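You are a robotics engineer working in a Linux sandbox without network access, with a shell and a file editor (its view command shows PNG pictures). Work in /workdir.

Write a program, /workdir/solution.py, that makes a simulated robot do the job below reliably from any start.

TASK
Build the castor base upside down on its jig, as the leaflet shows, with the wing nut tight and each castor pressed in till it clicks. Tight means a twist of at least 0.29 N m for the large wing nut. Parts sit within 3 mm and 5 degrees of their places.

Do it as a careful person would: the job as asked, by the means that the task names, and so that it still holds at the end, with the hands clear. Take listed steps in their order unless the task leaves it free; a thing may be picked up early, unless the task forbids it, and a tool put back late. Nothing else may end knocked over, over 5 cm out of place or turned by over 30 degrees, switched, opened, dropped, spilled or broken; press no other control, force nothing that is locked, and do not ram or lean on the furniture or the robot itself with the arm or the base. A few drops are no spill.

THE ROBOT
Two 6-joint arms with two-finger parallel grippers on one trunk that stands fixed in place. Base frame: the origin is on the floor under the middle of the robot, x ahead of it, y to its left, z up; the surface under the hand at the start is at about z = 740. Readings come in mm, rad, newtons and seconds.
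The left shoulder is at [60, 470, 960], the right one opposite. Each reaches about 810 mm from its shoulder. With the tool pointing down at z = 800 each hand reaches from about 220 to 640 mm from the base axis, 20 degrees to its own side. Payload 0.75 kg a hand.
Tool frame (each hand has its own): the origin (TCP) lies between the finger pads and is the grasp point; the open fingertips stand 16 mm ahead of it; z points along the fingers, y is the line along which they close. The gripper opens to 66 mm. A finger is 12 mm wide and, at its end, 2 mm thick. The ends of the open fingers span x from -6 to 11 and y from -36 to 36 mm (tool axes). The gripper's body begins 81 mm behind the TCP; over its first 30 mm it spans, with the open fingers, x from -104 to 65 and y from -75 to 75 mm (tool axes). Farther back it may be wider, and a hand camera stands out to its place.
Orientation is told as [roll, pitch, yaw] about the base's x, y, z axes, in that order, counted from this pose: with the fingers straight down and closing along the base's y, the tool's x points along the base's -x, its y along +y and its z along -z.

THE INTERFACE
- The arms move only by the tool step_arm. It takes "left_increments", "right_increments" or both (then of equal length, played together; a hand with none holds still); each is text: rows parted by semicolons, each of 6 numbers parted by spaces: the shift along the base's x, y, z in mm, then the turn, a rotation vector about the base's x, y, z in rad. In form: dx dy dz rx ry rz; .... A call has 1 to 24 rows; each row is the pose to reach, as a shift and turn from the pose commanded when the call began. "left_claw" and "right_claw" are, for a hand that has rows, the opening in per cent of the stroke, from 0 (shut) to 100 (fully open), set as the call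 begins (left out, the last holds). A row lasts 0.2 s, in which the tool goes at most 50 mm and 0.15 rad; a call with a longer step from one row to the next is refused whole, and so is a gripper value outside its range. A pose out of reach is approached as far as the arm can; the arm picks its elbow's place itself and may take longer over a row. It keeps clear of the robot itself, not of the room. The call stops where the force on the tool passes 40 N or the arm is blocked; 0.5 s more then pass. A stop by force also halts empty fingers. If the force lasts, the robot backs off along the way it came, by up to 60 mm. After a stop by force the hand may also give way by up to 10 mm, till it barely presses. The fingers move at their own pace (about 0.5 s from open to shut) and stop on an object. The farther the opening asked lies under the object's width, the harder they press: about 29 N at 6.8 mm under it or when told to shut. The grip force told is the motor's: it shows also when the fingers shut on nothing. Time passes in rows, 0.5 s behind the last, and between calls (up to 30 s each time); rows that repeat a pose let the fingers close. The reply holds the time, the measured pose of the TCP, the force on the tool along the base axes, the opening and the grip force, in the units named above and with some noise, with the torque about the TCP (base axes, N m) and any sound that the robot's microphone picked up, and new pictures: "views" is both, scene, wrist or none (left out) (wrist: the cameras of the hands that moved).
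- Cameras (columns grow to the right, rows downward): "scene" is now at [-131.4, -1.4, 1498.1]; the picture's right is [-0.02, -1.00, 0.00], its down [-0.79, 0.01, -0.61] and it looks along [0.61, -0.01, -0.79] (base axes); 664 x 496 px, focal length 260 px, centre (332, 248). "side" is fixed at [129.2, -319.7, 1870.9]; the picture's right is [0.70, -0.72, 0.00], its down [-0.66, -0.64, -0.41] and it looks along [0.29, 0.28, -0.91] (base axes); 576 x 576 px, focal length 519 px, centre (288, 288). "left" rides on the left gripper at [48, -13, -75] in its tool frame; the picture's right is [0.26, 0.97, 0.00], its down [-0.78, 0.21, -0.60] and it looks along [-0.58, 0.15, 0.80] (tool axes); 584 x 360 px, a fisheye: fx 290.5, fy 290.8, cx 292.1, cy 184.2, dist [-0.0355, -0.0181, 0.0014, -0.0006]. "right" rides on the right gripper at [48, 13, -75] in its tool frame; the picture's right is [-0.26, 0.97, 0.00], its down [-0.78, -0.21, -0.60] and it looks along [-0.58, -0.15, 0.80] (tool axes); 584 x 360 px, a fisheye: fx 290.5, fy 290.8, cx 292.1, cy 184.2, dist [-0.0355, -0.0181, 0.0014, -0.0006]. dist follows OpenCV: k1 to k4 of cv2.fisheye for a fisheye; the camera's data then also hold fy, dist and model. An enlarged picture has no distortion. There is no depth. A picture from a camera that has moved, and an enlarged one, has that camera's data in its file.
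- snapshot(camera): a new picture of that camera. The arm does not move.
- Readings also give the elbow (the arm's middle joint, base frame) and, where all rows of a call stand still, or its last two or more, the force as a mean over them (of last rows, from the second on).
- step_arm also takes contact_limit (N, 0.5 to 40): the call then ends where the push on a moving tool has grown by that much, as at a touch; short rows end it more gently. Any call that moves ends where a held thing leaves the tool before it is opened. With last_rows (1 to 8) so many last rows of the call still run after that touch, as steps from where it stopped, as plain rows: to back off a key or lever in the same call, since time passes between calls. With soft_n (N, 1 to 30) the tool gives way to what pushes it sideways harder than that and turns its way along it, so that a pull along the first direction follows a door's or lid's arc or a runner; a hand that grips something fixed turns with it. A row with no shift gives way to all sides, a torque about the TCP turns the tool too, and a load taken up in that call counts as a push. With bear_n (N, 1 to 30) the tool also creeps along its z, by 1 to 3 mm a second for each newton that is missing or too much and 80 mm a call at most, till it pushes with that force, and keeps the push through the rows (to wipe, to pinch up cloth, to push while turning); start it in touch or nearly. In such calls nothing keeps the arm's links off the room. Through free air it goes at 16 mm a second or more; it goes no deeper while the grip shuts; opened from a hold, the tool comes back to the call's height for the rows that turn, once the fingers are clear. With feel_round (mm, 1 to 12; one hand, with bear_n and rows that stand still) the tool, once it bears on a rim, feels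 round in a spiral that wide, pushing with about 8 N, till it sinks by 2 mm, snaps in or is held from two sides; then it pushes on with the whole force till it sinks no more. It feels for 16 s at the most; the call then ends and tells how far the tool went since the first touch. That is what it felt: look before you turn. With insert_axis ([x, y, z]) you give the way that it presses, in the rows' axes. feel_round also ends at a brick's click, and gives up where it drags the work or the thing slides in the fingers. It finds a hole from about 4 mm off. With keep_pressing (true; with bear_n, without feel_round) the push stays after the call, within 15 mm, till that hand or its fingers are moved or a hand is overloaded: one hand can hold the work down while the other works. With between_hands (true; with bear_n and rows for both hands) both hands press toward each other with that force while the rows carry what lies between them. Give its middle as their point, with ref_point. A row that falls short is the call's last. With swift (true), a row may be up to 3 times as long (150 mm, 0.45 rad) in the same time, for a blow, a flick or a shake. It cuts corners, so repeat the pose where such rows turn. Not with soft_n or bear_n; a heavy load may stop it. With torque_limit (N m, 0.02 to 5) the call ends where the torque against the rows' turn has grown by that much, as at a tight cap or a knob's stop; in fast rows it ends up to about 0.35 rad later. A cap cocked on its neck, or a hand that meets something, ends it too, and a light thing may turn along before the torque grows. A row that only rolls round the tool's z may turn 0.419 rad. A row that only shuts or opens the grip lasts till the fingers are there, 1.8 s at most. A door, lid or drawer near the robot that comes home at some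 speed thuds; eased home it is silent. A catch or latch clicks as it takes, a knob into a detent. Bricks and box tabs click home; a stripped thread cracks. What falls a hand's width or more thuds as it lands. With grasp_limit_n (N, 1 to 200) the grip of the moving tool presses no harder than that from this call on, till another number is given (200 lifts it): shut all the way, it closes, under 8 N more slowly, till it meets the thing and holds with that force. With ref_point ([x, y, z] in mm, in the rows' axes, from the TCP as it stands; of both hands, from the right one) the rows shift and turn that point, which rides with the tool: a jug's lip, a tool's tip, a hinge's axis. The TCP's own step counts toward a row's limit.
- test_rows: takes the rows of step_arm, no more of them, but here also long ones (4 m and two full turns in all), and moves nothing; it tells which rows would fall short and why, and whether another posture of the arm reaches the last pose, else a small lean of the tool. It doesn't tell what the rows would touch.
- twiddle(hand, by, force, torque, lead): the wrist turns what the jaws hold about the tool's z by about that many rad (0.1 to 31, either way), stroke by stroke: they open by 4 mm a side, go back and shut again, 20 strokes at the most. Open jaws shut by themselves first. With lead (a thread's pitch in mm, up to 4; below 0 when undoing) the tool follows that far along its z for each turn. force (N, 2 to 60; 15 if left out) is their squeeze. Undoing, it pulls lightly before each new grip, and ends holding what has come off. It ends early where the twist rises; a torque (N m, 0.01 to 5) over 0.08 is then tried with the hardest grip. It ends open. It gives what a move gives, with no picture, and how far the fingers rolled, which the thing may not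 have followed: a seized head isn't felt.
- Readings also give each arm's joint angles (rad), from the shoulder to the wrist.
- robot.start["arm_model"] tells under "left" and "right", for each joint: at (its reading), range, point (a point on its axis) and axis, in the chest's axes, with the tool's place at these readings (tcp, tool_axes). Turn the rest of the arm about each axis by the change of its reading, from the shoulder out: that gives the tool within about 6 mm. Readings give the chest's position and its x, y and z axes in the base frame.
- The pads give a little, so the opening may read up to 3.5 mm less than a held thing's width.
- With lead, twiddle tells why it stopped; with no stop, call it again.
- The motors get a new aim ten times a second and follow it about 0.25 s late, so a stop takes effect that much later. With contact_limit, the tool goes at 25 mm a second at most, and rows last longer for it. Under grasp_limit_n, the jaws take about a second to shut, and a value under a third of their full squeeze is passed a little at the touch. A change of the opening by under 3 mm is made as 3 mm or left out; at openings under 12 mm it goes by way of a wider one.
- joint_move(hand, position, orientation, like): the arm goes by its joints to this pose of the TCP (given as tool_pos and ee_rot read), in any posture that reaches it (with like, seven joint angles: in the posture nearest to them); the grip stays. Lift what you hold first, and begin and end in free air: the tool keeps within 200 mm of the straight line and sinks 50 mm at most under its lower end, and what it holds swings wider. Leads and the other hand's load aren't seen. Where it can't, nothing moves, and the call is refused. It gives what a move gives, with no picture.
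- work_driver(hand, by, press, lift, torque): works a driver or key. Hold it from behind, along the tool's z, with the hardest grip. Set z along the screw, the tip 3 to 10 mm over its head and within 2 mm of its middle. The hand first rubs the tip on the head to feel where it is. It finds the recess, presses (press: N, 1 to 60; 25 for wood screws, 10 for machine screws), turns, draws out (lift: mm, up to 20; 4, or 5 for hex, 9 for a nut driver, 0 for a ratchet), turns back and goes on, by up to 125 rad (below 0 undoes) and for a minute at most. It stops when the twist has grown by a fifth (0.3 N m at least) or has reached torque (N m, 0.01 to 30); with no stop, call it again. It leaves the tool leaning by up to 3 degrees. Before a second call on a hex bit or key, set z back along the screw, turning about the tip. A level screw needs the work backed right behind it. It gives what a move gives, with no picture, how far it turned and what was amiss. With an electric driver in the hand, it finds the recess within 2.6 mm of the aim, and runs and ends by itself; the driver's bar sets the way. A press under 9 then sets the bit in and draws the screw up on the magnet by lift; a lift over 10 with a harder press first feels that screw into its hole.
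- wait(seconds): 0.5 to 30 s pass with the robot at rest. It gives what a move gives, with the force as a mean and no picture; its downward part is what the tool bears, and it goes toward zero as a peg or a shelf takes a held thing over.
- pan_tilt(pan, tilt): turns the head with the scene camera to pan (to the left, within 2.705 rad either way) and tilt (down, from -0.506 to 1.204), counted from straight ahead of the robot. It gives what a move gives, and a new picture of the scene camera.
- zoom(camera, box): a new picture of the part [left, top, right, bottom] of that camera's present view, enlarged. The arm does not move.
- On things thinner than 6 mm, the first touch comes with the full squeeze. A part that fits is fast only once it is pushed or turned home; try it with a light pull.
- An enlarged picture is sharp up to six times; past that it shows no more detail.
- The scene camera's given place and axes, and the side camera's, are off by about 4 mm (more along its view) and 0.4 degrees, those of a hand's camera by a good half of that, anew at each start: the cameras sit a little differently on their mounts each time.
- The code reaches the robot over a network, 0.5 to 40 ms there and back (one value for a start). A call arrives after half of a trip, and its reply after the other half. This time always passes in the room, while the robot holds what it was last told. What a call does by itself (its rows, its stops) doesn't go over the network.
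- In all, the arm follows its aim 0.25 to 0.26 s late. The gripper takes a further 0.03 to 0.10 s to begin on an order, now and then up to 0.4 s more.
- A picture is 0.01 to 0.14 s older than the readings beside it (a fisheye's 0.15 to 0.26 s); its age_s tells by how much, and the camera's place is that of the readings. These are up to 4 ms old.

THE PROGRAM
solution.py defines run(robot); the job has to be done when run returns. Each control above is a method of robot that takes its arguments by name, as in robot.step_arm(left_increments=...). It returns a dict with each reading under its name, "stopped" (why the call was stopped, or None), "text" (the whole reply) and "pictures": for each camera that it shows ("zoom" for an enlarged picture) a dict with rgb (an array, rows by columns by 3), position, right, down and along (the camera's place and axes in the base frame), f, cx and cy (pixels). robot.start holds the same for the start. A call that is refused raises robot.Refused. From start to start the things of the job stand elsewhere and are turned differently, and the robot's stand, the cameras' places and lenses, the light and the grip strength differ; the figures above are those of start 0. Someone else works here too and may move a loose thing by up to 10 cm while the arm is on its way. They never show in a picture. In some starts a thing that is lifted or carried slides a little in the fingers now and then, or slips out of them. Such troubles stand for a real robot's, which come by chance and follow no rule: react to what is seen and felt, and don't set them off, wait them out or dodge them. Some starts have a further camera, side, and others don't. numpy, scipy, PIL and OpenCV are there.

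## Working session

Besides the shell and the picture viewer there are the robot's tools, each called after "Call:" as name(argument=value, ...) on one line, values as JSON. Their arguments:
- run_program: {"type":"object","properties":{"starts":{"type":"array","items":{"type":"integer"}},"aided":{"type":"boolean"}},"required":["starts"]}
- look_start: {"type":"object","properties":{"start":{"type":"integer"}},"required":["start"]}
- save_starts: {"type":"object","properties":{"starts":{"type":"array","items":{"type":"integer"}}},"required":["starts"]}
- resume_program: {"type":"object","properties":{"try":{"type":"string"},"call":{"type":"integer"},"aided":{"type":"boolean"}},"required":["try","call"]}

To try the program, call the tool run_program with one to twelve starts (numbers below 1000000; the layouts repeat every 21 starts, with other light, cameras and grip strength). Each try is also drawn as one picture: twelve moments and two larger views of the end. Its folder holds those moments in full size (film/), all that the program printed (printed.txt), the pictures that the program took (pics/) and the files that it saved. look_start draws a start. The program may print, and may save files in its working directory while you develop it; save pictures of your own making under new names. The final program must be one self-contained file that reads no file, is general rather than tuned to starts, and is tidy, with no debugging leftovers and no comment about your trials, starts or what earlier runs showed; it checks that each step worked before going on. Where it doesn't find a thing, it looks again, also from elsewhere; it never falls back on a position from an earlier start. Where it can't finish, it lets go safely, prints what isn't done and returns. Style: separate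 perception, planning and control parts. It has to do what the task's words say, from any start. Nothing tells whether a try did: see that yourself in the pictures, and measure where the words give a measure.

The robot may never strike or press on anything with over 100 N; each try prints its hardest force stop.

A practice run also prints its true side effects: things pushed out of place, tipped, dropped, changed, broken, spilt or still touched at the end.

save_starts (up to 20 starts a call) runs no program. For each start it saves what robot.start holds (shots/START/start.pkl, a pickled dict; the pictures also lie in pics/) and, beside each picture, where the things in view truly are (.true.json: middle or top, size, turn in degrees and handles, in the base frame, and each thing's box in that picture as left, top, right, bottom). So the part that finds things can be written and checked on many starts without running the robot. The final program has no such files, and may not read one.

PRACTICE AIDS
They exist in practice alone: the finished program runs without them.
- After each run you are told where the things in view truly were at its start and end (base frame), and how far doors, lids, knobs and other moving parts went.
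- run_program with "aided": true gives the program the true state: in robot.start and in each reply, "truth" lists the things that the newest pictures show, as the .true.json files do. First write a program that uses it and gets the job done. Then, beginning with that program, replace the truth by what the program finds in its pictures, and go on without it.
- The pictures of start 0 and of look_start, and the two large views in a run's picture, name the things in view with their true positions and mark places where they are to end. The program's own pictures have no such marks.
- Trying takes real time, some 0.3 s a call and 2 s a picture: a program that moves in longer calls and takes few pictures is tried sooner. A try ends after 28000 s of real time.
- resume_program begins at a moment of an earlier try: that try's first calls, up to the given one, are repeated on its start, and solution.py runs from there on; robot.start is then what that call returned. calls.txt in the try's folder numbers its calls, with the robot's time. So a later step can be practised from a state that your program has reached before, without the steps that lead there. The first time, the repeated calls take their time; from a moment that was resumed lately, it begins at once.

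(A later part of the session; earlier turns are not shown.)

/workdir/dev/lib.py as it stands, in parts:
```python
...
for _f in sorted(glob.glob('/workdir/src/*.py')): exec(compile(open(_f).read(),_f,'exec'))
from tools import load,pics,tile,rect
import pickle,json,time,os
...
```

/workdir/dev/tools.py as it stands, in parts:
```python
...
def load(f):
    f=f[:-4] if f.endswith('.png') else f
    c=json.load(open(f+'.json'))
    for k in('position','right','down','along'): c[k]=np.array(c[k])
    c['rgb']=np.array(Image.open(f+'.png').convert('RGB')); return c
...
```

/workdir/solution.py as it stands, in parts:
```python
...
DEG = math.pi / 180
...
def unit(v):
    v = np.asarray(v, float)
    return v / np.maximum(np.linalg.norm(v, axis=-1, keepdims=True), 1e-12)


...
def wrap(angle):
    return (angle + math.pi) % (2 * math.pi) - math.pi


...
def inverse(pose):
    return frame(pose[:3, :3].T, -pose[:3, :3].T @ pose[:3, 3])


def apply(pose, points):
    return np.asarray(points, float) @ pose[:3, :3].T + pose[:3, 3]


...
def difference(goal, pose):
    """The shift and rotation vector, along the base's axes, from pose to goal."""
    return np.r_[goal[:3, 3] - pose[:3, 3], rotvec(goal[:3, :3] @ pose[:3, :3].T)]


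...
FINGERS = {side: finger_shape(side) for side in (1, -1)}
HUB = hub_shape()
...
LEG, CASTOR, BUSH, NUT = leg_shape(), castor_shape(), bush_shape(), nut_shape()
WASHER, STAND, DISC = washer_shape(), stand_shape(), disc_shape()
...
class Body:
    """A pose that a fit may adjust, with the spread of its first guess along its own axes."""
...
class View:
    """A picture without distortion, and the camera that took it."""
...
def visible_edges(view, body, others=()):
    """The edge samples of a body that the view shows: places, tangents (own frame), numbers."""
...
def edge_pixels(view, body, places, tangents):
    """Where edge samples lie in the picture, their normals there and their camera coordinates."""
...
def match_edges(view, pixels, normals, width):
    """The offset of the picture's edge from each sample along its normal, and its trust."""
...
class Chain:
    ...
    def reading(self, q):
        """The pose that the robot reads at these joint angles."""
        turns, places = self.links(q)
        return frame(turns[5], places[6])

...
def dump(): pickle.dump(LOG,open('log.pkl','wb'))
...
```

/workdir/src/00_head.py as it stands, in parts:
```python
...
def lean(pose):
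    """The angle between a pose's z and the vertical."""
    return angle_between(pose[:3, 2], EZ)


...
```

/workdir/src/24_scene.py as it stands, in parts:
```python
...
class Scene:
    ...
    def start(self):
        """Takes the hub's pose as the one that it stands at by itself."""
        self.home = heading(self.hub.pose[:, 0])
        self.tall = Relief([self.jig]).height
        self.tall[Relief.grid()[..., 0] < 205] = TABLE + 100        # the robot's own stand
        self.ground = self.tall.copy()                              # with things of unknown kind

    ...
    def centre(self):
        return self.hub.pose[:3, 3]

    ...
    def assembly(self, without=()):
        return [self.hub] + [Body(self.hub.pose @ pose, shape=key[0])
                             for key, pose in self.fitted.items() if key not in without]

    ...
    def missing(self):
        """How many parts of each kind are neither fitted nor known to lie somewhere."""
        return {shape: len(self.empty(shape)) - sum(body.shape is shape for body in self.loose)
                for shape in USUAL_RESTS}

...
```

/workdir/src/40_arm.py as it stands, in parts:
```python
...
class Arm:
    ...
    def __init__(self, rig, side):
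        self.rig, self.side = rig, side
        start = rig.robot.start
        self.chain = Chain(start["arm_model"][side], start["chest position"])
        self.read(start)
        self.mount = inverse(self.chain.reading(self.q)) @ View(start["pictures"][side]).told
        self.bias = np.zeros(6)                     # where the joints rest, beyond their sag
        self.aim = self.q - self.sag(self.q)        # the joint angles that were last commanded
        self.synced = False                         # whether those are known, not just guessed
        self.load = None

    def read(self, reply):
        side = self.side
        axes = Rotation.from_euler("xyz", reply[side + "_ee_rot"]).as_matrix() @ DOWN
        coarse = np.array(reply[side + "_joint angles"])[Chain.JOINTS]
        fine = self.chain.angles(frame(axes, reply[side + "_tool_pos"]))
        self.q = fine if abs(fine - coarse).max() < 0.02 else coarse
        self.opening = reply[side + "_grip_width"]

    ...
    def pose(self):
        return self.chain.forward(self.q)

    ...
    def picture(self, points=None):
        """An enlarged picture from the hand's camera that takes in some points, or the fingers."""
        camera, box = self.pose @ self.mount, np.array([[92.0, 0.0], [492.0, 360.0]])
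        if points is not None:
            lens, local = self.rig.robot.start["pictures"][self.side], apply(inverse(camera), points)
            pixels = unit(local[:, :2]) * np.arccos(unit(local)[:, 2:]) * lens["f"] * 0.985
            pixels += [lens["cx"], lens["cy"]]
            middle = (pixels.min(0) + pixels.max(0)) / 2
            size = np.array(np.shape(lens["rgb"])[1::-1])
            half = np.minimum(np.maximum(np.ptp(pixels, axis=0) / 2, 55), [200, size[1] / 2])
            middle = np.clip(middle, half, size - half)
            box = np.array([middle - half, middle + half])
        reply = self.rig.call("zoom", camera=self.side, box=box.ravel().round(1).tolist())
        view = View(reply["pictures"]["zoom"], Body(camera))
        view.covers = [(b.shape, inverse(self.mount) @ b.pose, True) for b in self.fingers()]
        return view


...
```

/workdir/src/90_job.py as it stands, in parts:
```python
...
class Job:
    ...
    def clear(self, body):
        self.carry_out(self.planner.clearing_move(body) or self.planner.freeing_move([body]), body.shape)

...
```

```bash
cd /workdir; ls runs | tr '\n' ' '; echo; ls runs/024*; ls runs/024*/pics | head -8; head -5 runs/024*/calls.txt | cut -c1-200; tail -3 runs/024*/calls.txt | cut -c1-200; cat dev/tools.py; df -h /workdir | tail -1; du -sh runs
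```

```text
002_start0 003_start0 003_start1 003_start2 003_start3 003_start4 003_start5 003_start6 003_start7 003_start8 003_start9 004_start0 005_start0 005_start2 006_start0 006_start1 007_start1 008_start0 009_start0 010_start0 011_start0 012_start0 013_start0 014_start0 015_start0 016_start0 017_start0 018_start0 019_start0 020_start0 021_start0 022_start0 023_start0 024_start0 025_start10 025_start11 025_start12 025_start13 025_start14 025_start15 025_start16 025_start17 025_start18 025_start19 
calls.txt
film
film.png
log.pkl
notes.txt
pics
printed.txt
s029_t0.jpg
s050_t1.jpg
s079_t2.jpg
solution.py
223_zoom.json
223_zoom.png
254_zoom.json
254_zoom.png
276_zoom.json
276_zoom.png
306_zoom.json
306_zoom.png
1 2.2 s step_arm
2 5.5 s step_arm
3 9.4 s step_arm
4 9.5 s zoom
5 11.8 s step_arm
266 323.8 s step_arm
267 325.1 s step_arm
268 326.5 s step_arm
import numpy as np, cv2, json, glob, os
from PIL import Image
np.set_printoptions(precision=3,suppress=True,linewidth=170)
def load(f):
    f=f[:-4] if f.endswith('.png') else f
    c=json.load(open(f+'.json'))
    for k in('position','right','down','along'): c[k]=np.array(c[k])
    c['rgb']=np.array(Image.open(f+'.png').convert('RGB')); return c
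def pics(run): return [f for f in sorted(glob.glob(f'/workdir/runs/{run}/pics/*.png')) if not os.path.basename(f).startswith('000')]
def proj(c,P):
    d=np.asarray(P,float)-c['position']; z=d@c['along']
    return np.stack([c['cx']+c['f']*(d@c['right'])/z,c['cy']+c['f']*(d@c['down'])/z],-1)
def back(c,uv,z):
    uv=np.asarray(uv,float)
    d=c['along']+(uv[...,:1]-c['cx'])/c['f']*c['right']+(uv[...,1:]-c['cy'])/c['f']*c['down']
    return c['position']+d*((z-c['position'][2])/d[...,2:])
def rect(c,ctr,yaw,hw,hh,s=5,grid=10,gamma=1):
    xs=np.arange(-hw*s,hw*s)/s; ys=-np.arange(-hh*s,hh*s)/s
    X,Y=np.meshgrid(xs,ys); a=np.radians(yaw)
    P=np.stack([ctr[0]+X*np.cos(a)-Y*np.sin(a),ctr[1]+X*np.sin(a)+Y*np.cos(a),X*0+ctr[2]],-1)
    uv=(proj(c,P)-.5).astype(np.float32)
    im=cv2.remap(c['rgb'],uv[...,0],uv[...,1],cv2.INTER_CUBIC)
    im=(255*(im/255.)**gamma).astype(np.uint8)
    if grid:
        for x in range(-(hw//grid)*grid,hw,grid):
            for y in range(-(hh//grid)*grid,hh,grid):
                cv2.circle(im,(int((x+hw)*s),int((hh-y)*s)),2 if x*y==0 else 1,(255,0,0),-1)
    return im
def tile(ims,n,f):
    H=max(i.shape[0] for i in ims);W=max(i.shape[1] for i in ims)
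    out=np.zeros((H*((len(ims)+n-1)//n),W*n,3),np.uint8)
    for k,i in enumerate(ims): out[k//n*H:k//n*H+i.shape[0],k%n*W:k%n*W+i.shape[1]]=i
    Image.fromarray(out).save(f if '/' in f else '/workdir/viz/'+f)
/dev/vda        252G  2.5G   79G   3% /
676M	runs
```

```bash
cd /workdir; cp dev/dbg.py dev/dbg_old.py
python3 - <<'E'
import re
p='src/40_arm.py'; s=open(p).read()
s=s.replace('''        self.mount = inverse(self.chain.reading(self.q)) @ View(start["pictures"][side]).told
''','''        self.lens = View(start["pictures"][side])
        self.mount = inverse(self.chain.reading(self.q)) @ self.lens.told
''')
s=s.replace('''            lens, local = self.rig.robot.start["pictures"][self.side], apply(inverse(camera), points)
            pixels = unit(local[:, :2]) * np.arccos(unit(local)[:, 2:]) * lens["f"] * 0.985
            pixels += [lens["cx"], lens["cy"]]
            middle = (pixels.min(0) + pixels.max(0)) / 2
            size = np.array(np.shape(lens["rgb"])[1::-1])
''','''            local, size = apply(inverse(camera), points), self.lens.size
            pixels = unit(local[:, :2]) * np.arccos(unit(local)[:, 2:]) * self.lens.f * 0.985 + self.lens.centre
            middle = (pixels.min(0) + pixels.max(0)) / 2
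''')
open(p,'w').write(s)
E
cat > dev/store.py <<'E'
import pickle,time,zlib,traceback,io,os
np.set_printoptions(precision=1,suppress=True,linewidth=200)
SHAPES=dict({s.name:s for s in(HUB,LEG,DISC,WASHER,NUT,BUSH,CASTOR,RACK,PEG_BOARD,STAND,LEAFLET)},jig=JIG,f1=FINGERS[1],f2=FINGERS[-1])
SHAPE_IDS={id(s):k for k,s in SHAPES.items()}
U=np.array([1,1,1,57.3,57.3,57.3])
def _vget(v):
    d=dict(v.__dict__,tensors={})
    if '_png' not in v.__dict__: v._png=cv2.imencode('.png',np.ascontiguousarray(v.rgb),[cv2.IMWRITE_PNG_COMPRESSION,1])[1]
    d['_png']=v._png; d.pop('rgb'); return d
def _vset(v,d): v.__dict__.update(d); v.rgb=cv2.imdecode(d['_png'],1)
View.__getstate__=_vget; View.__setstate__=_vset
class _P(pickle.Pickler):
    def persistent_id(s,o):
        if isinstance(o,Shape): return ('shape',SHAPE_IDS[id(o)])
        if isinstance(o,type) and globals().get(o.__name__) is o and o.__module__==View.__module__: return ('class',o.__name__)
        if type(o).__name__ in('Proxy','Fake'): return ('robot','')
class _L(pickle.Unpickler):
    def persistent_load(s,p): return SHAPES[p[1]] if p[0]=='shape' else globals()[p[1]] if p[0]=='class' else s.robot
def store(o,f):
    b=io.BytesIO(); _P(b,4).dump(o); open(f,'wb').write(zlib.compress(b.getvalue(),1))
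def fetch(f,robot=None):
    l=_L(io.BytesIO(zlib.decompress(open(f,'rb').read()))); l.robot=robot; return l.load()
def overlay(view,bodies,covers=()):
    im=view.rgb.copy()
    for b in bodies:
        pl,tg,_=visible_edges(view,b,[*bodies,*covers])
        if not len(pl): continue
        px,n,_=edge_pixels(view,b,pl,tg); o,t=match_edges(view,px,n,1.)
        for p,tt in zip(px,t): cv2.circle(im,(int(round(p[0])),int(round(p[1]))),1,(0,255,0) if tt>.4 else (255,0,0),-1)
    return im
E
cat > dev/dbg.py <<'E'
LOG=[]
class Proxy:
    def __init__(s,robot,n=0): s._r=robot; s.start=robot.start; s.Refused=robot.Refused; s.n=n; s.t=robot.start.get('t',0); Proxy.me=s; s.last={}; s.peak=0
    def __getattr__(s,name):
        if name.startswith('_'): raise AttributeError(name)
        def call(**k):
            try: r=getattr(s._r,name)(**k)
            except s.Refused as e: LOG.append(dict(name=name,args=k,refused=str(e))); note('REFUSED',name,str(e)[:200]); raise
            s.n+=1; s.t=r.get('t',s.t)
            keep={a:b for a,b in r.items() if a not in('pictures','arm_model')}
            if 'left_tool_pos' in r: s.last=keep
            if r.get('stopped'): note('STOP',r['stopped'])
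            if r.get('heard'): note('HEARD',r['heard'])
            LOG.append(dict(name=name,args=k,reply=keep,n=s.n,where=[f.name for f in traceback.extract_stack() if f.name not in('hook','<lambda>')][-9:-2])); return r
        return call
def note(*a):
    line='[%d %.0fs] '%(Proxy.me.n,Proxy.me.t)+' '.join(('%.2f'%x if isinstance(x,(float,np.floating)) else str(x)) for x in a)
    with open('notes.txt','a') as f: f.write(line+'\n')
def hooked(owner,name):
    def deco(f):
        old=owner[name] if isinstance(owner,dict) else getattr(owner,name)
        def hook(*a,**k): return f(old,*a,**k)
        if isinstance(owner,dict): owner[name]=hook
        else: setattr(owner,name,hook)
    return deco
def force(arm): return np.array(Proxy.me.last[arm.side+'_ft_force'])
DEPTH=[0]; SEEN=[]
@hooked(globals(),'locate')
def _(old,view,shape,poses,spread,covers,reach):
    b=old(view,shape,poses,spread,covers,reach); SEEN.append((b or Body(poses[0],shape=shape),bool(b),poses[0])); return b
def watch(name):
    @hooked(Observer,name)
    def _(old,o,view,*a):
        top=not DEPTH[0]; n=Proxy.me.n; t=time.process_time()
        if top: os.makedirs('o',exist_ok=True); store((o,view,a),'o/%04d_%s.pkl'%(n,name)); SEEN.clear()
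        DEPTH[0]+=1
        try: r=old(o,view,*a)
        finally: DEPTH[0]-=1
        if top:
            if name in('overview','close_view'):
                sc=o.scene; bodies=sc.loose+sc.assembly()+sc.fixtures; im=overlay(view,bodies)
                note(name,'cpu %.1f'%(time.process_time()-t),'turned %.1f'%(sc.turned/DEG),'fitted',len(sc.fitted),'missing',{s.name:c for s,c in sc.missing().items() if c},'loose',[(b.shape.name[:4],*b.centre.round().astype(int).tolist()) for b in sc.loose])
            else:
                view.__dict__.setdefault('found',[]).extend(b for b,_,_ in SEEN)
                if name=='find_nut' and r is not None: view.found.append(Body(o.scene.hub.pose@o.scene.fitted[NUT,0],shape=NUT))
                im=overlay(view,view.found)
                note('   ',name,*['%s %s s%.2f n%d d%s'%(b.shape.name,'' if ok else 'LOST',b.support,b.seen,difference(b.pose,g)*U) for b,ok,g in SEEN],'' if name not in('find_nut','seated_slot') else r,'cpu %.1f'%(time.process_time()-t))
                del_found=view.found
            os.makedirs('s',exist_ok=True); cv2.imwrite('s/%04d.jpg'%n,im[...,::-1],[1,88])
        return r
for _n in 'overview close_view refine find_load find_leg find_support seated_slot find_released find_nut'.split(): watch(_n)
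@hooked(Job,'step')
def _(old,j):
    os.makedirs('st',exist_ok=True); store(j,'st/%04d.pkl'%Proxy.me.n); pickle.dump(LOG,open('log.pkl','wb'))
    if UNTIL(j): raise KeyboardInterrupt
    try: return old(j)
    except Trouble as e: note('TROUBLE',type(e).__name__,str(e),[f.name for f in traceback.extract_tb(e.__traceback__) if f.name!='hook'][2:]); raise
@hooked(Calibration,'solve')
def _(old,c):
    r=old(c); note('cal',r,c.hub.pose[:3,3]); return r
@hooked(Worker,'carry_out')
def _(old,w,m): note('MOVE',m.arm.side,m.body.shape.name,m.body.centre,'cost %.1f'%m.cost,'staging' if m.staging else ''); old(w,m)
@hooked(Worker,'grasp')
def _(old,w,arm,body,k):
    tool=body.pose@GRIPS[body.shape].poses[k]
    try: old(w,arm,body,k)
    finally: note('  grasp',k,'tilt %.0f'%(180-lean(arm.pose)/DEG),'q',np.array2string(arm.q,precision=2),'miss',difference(tool,arm.pose)*U,'width %.1f of %.1f'%(arm.opening,GRIPS[body.shape].widths[k]),'F',force(arm))
@hooked(Worker,'release')
def _(old,w,arm,e):
    note('  release',e[:3,3],'off',difference(arm.pose@arm.load.held,e)*U,'tilt %.0f'%(180-lean(arm.pose)/DEG),'q',np.array2string(arm.q,precision=2),'F',force(arm)); return old(w,arm,e)
@hooked(Insertion,'look')
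def _(old,s): old(s); note('  look miss',s.miss,'rot',difference(s.arm.pose,s.tool(0))[3:]*57.3,'F',force(s.arm),'w %.1f'%s.arm.opening)
@hooked(Arm,'press')
def _(old,arm,goal,point,f):
    try: old(arm,goal,point,f)
    finally: note('  press',f,'tip',apply(arm.pose,point)-apply(goal,point),'rot',difference(arm.pose,goal)[3:]*57.3,'F',force(arm))
@hooked(Worker,'turn_hub')
def _(old,w,a):
    t=w.scene.turned; note('TURN %.0f'%(a/DEG)); old(w,a); note('  turned %.1f -> %.1f'%(wrap(w.scene.turned-t)/DEG,w.scene.turned/DEG))
@hooked(Spanner,'stroke')
def _(old,s,slowly):
    r=old(s,slowly); note('  stroke',slowly,r); return r
@hooked(Scene,'adopt')
def _(old,s,b,slot): note('FITTED',b.shape.name,slot); old(s,b,slot)
RESUME=None; UNTIL=lambda j:False
@hooked(Job,'__init__')
def _(old,j,rig):
    if RESUME: j.__dict__.update(fetch(RESUME,Proxy.me).__dict__); AFTER(j)
    else: old(j,rig)
@hooked(Rig,'__init__')
def _(old,r,robot):
    if not RESUME: old(r,robot)
AFTER=lambda j:None
_run=run
def run(robot):
    try: _run(Proxy(robot,int(RESUME[-8:-4]) if RESUME else 0))
    except KeyboardInterrupt: pass
    except Exception: print(traceback.format_exc()[-900:]); note(traceback.format_exc())
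    finally: pickle.dump(LOG,open('log.pkl','wb')); note('END')
E
cat > dev/mk.sh <<'E'
#!/bin/bash
# debug build; args = python lines appended (RESUME=..., UNTIL=...)
cd /workdir; (cat src/*.py dev/store.py dev/dbg.py; for a in "$@"; do echo "$a"; done) > solution.py; python3 -m py_compile solution.py && echo built
E
sed -i "s#^from tools import#exec(compile(open('/workdir/dev/store.py').read(),'store','exec'))\nfrom tools import#" dev/lib.py
dev/mk.sh "Job.TROUBLES=4"; cd dev; OMP_NUM_THREADS=1 python3 mock.py 0
```

```text
built
0 ok t 722 cpu 27 calls 423 pics 127 stage 6 turns 7
```

Call:
run_program(starts=[0,2])

```text
start 0: the program ran to its end; ended at 92 s after 94 calls; force stops 0; side effects: none; picture: runs/026_start0/film.png
truly, at the start (base frame, mm): stool leg middle [405.0, 237.0, 760.0], turned 5.0 degrees; castor bush middle [279.0, -311.0, 752.0], turned 180.0 degrees; stool leg middle [338.0, 379.0, 760.0], turned -111.0 degrees; castor bush middle [358.0, -165.0, 752.0], turned -89.0 degrees; stool leg middle [452.0, 390.0, 760.0], turned 89.0 degrees; castor bush middle [290.0, -134.0, 750.0], turned -36.0 degrees; stool leg middle [514.0, 373.0, 760.0], turned 90.0 degrees; castor bush middle [597.0, -15.0, 764.0], turned 129.0 degrees; stool leg middle [646.0, 360.0, 760.0], turned -109.0 degrees; castor bush middle [484.0, -227.0, 752.0], turned 160.0 degrees; clamp disc middle [670.0, -269.0, 748.0], turned -97.0 degrees; clamp washer middle [330.0, -250.0, 763.0], turned -90.0 degrees; stool castor middle [293.0, -167.0, 761.0], turned 28.0 degrees; stool castor middle [663.0, -341.0, 761.0], turned -1.0 degrees; stool castor middle [448.0, -515.0, 761.0], turned 132.0 degrees; stool castor middle [536.0, -255.0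, 761.0], turned 74.0 degrees
truly, at the end (base frame, mm): stool leg middle [405.0, 237.0, 760.0], turned 5.0 degrees; castor bush middle [279.0, -311.0, 752.0], turned 180.0 degrees; stool leg middle [338.0, 379.0, 760.0], turned -111.0 degrees; castor bush middle [358.0, -165.0, 752.0], turned -89.0 degrees; stool leg middle [452.0, 390.0, 760.0], turned 89.0 degrees; castor bush middle [290.0, -134.0, 750.0], turned -36.0 degrees; stool leg middle [514.0, 373.0, 760.0], turned 90.0 degrees; castor bush middle [597.0, -15.0, 764.0], turned 129.0 degrees; stool leg middle [646.0, 360.0, 760.0], turned -109.0 degrees; castor bush middle [484.0, -227.0, 752.0], turned 160.0 degrees; clamp disc middle [670.0, -269.0, 748.0], turned -97.0 degrees; clamp washer middle [330.0, -250.0, 763.0], turned -90.0 degrees; stool castor middle [293.0, -167.0, 761.0], turned 28.0 degrees; stool castor middle [663.0, -341.0, 761.0], turned -1.0 degrees; stool castor middle [448.0, -515.0, 761.0], turned 132.0 degrees; stool castor middle [536.0, -255.0, 761.0], turned 74.0 degrees
Trying again: no way was found to take the bush.
Trying again: no way was found to take the bush.
Trying again: no way was found to take the bush.
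Trying again: no way was found to take the bush.
Not done: 5 x leg not fitted; 1 x clamp disc not fitted; 1 x washer not fitted; 1 x wing nut not fitted; 5 x bush not fitted; 5 x castor not fitted; wing nut not tight.

start 2: the program ran to its end; ended at 1305 s after 1135 calls; force stops 0; side effects: none; picture: runs/026_start2/film.png
truly, at the start (base frame, mm): stool leg middle [346.0, 357.0, 760.0], turned 102.0 degrees; castor bush middle [273.0, -368.0, 752.0], turned 140.0 degrees; stool leg middle [376.0, 193.0, 760.0], turned -4.0 degrees; castor bush middle [557.0, -516.0, 752.0], turned 41.0 degrees; stool leg middle [446.0, 368.0, 760.0], turned 90.0 degrees; castor bush middle [620.0, -98.0, 764.0], turned -107.0 degrees; stool leg middle [521.0, 344.0, 760.0], turned 85.0 degrees; castor bush middle [676.0, -425.0, 752.0], turned 23.0 degrees; stool leg middle [692.0, 320.0, 760.0], turned 179.0 degrees; castor bush middle [456.0, -156.0, 764.0], turned 12.0 degrees; clamp disc middle [702.0, -330.0, 748.0], turned -71.0 degrees; clamp washer middle [330.0, -300.0, 763.0], turned -90.0 degrees; stool castor middle [497.0, -283.0, 761.0], turned -131.0 degrees; stool castor middle [631.0, -353.0, 761.0], turned -128.0 degrees; stool castor middle [625.0, -507.0, 761.0], turned 36.0 degrees; stool castor middle [695.0, -253.0, 761.0], turned -99.0 degrees
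truly, at the end (base frame, mm): stool leg middle [405.0, -111.0, 782.0], turned -142.0 degrees; castor bush middle [332.0, 65.0, 790.0], turned 61.0 degrees; stool leg middle [395.0, 29.0, 782.0], turned 150.0 degrees; castor bush middle [578.0, -213.0, 790.0], turned 175.0 degrees; stool leg middle [622.0, -24.0, 782.0], turned 6.0 degrees; castor bush middle [694.0, -16.0, 790.0], turned 95.0 degrees; stool leg middle [528.0, 85.0, 782.0], turned 78.0 degrees; castor bush middle [543.0, 156.0, 790.0], turned -162.0 degrees; stool leg middle [548.0, -147.0, 782.0], turned -66.0 degrees; castor bush middle [348.0, -156.0, 790.0], turned 127.0 degrees; clamp disc middle [500.0, -34.0, 810.0], turned 63.0 degrees; clamp washer middle [500.0, -34.0, 819.0], turned -76.0 degrees; stool castor middle [323.0, 55.0, 810.0], turned -134.0 degrees; stool castor middle [361.0, -151.0, 810.0], turned 23.0 degrees; stool castor middle [687.0, -5.0, 810.0], turned 124.0 degrees; stool castor middle [565.0, -219.0, 810.0], turned -155.0 degrees
Trying again: the right arm stopped: stopped in row 1 (right hand): the held thing left the tool; the commanded pose is now the measured one.
Trying again: the right arm stopped: stopped in row 1 (right hand): the held thing left the tool; the commanded pose is now the measured one.
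Trying again: the castor does not go into its seat.
The castor base is built.
```

View /workdir/runs/026_start2/film.png

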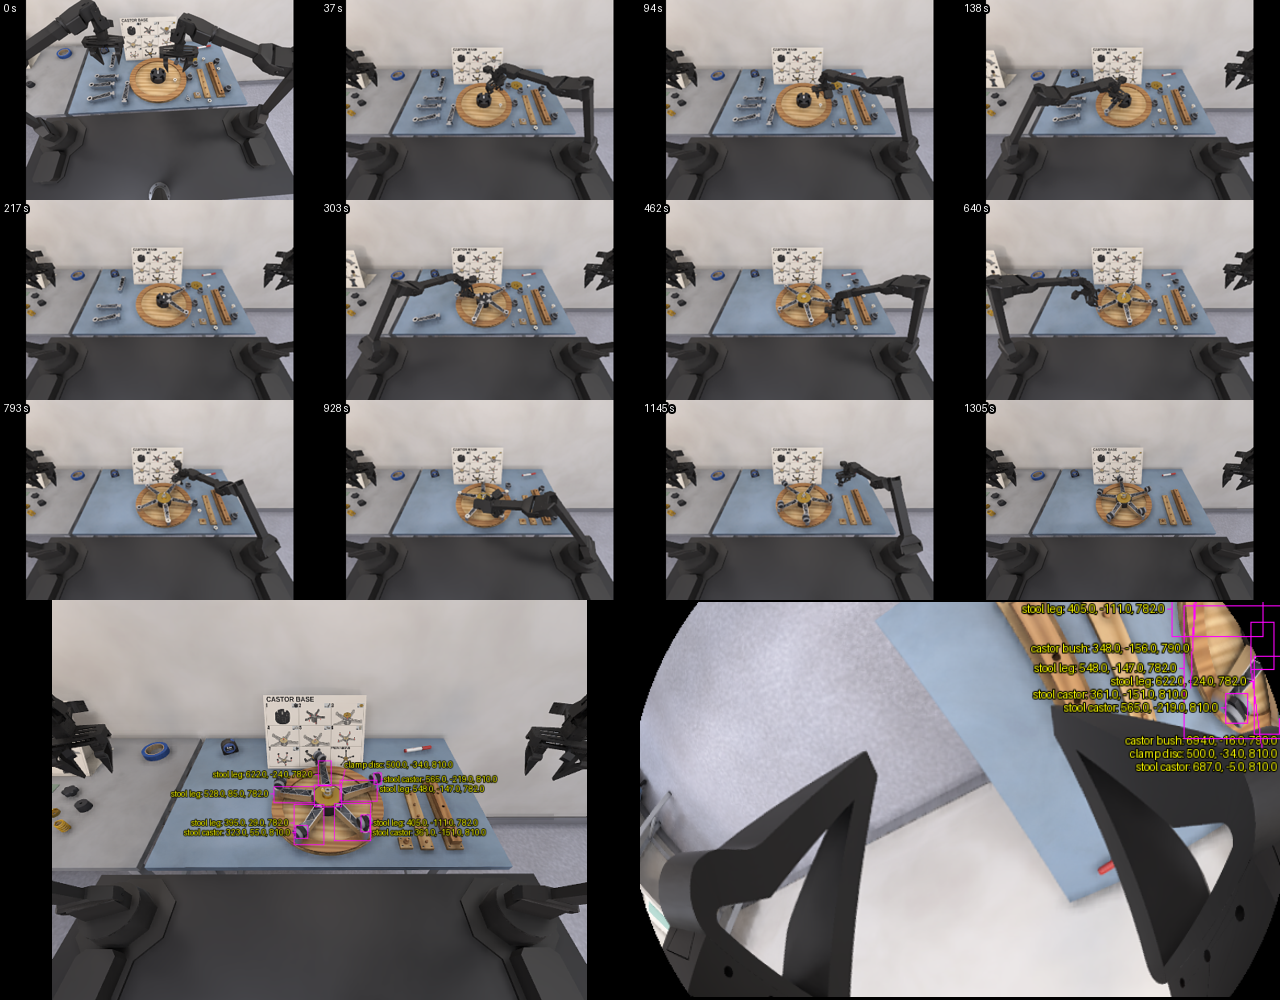

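```bash
cd /workdir; cut -c1-420 runs/026_start0/notes.txt | head -40; wc runs/026_start2/notes.txt
```

```text
[19 14s] cal [0.4 0. ] [497.9  21.1 740. ]
[21 16s] cal [0.3 0.2 0.4 0.3] [497.4  21.6 740. ]
[23 21s] cal [0.2 0.8 0.2 0.7 0.3 0.9] [498.1  21.  740. ]
[25 23s] cal [0.2 0.7 0.2 0.7 0.3 1.2 0.2 0.8] [498.3  20.7 740. ]
[27 27s] cal [0.2 0.8 0.2 0.7 0.3 1.2 0.2 0.7 0.3 0.5] [498.3  20.7 740. ]
[30 37s] cal [0.2 0.8 0.2 0.7 0.3 1.2 0.2 0.7 0.3 0.5 0.3 0. ] [496.8  19.2 740. ]
[32 39s] cal [0.2 0.8 0.2 0.8 0.3 1.2 0.2 0.6 0.3 0.5 0.4 0.7 0.4 0.7] [497.1  18.8 740. ]
[34 44s] cal [0.2 0.8 0.2 0.9 0.3 1.2 0.2 0.6 0.3 0.6 0.6 0.9 0.5 0.8 0.4 1.2] [496.6  17.8 740. ]
[36 46s] cal [0.2 0.8 0.2 0.9 0.3 1.2 0.2 0.6 0.3 0.6 0.7 0.9 0.6 1.  0.5 1.  0.7 1.1] [496.9  18.  740. ]
[38 49s] cal [0.2 0.8 0.2 0.9 0.3 1.2 0.2 0.6 0.3 0.6 0.7 0.9 0.6 0.8 0.5 1.  0.7 1.1 0.4 0.6] [497.  18. 740.]
[51 53s] overview cpu 8.4 turned 1.0 fitted 0 missing {} loose [('leg', 330, 382, 761), ('leg', 445, 393, 761), ('leg', 398, 239, 762), ('leg', 641, 365, 760), ('leg', 507, 376, 761), ('clam', 669, -266, 748), ('cast', 295, -173, 760), ('cast', 544, -255, 759), ('cast', 665, -346, 760), ('cast', 616, -474, 759), ('cast', 456, -510, 760), ('wash', 329, -249, 763), ('bush', 356, -164, 753), ('bush', 286, -133, 751), ('
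[51 53s] MOVE right bush [595.6 -11.  763.9] cost 7.8 staging
[53 70s]     refine bush  s0.74 n163 d[-1.8 -1.4  1.7 -0.3 -1.1 -0. ]  cpu 0.2
[53 70s] TROUBLE Replan  ['fit_one', 'clear', 'carry_out', '_', 'carry_out', 'sight']
[53 70s] TROUBLE Trouble no way was found to take the bush ['fit_one', 'clear', 'carry_out']
[68 79s] overview cpu 2.1 turned 1.0 fitted 0 missing {} loose [('leg', 330, 382, 761), ('leg', 445, 393, 761), ('leg', 398, 239, 762), ('leg', 641, 365, 760), ('leg', 507, 376, 761), ('clam', 669, -266, 748), ('cast', 295, -173, 760), ('cast', 544, -255, 759), ('cast', 665, -346, 760), ('cast', 616, -474, 759), ('cast', 456, -510, 760), ('wash', 329, -249, 763), ('bush', 356, -164, 753), ('bush', 286, -133, 751), ('
[68 79s] TROUBLE Trouble no way was found to take the bush ['fit_one', 'clear', 'carry_out']
[82 86s] overview cpu 2.2 turned 1.0 fitted 0 missing {} loose [('leg', 330, 382, 761), ('leg', 445, 393, 761), ('leg', 398, 239, 762), ('leg', 641, 365, 760), ('leg', 507, 376, 761), ('clam', 669, -266, 748), ('cast', 295, -173, 760), ('cast', 544, -255, 759), ('cast', 665, -346, 760), ('cast', 616, -474, 759), ('cast', 456, -510, 760), ('wash', 329, -249, 763), ('bush', 356, -164, 753), ('bush', 286, -133, 751), ('
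[82 86s] TROUBLE Trouble no way was found to take the bush ['fit_one', 'clear', 'carry_out']
[94 86s] overview cpu 2.2 turned 1.0 fitted 0 missing {} loose [('leg', 330, 382, 761), ('leg', 445, 393, 761), ('leg', 398, 239, 762), ('leg', 641, 365, 760), ('leg', 507, 376, 761), ('clam', 669, -266, 748), ('cast', 295, -173, 760), ('cast', 544, -255, 759), ('cast', 665, -346, 760), ('cast', 616, -474, 759), ('cast', 456, -510, 760), ('wash', 329, -249, 763), ('bush', 356, -164, 753), ('bush', 286, -133, 751), ('
[94 86s] TROUBLE Trouble no way was found to take the bush ['fit_one', 'clear', 'carry_out']
[94 86s] END
  582  9343 49540 runs/026_start2/notes.txt
```

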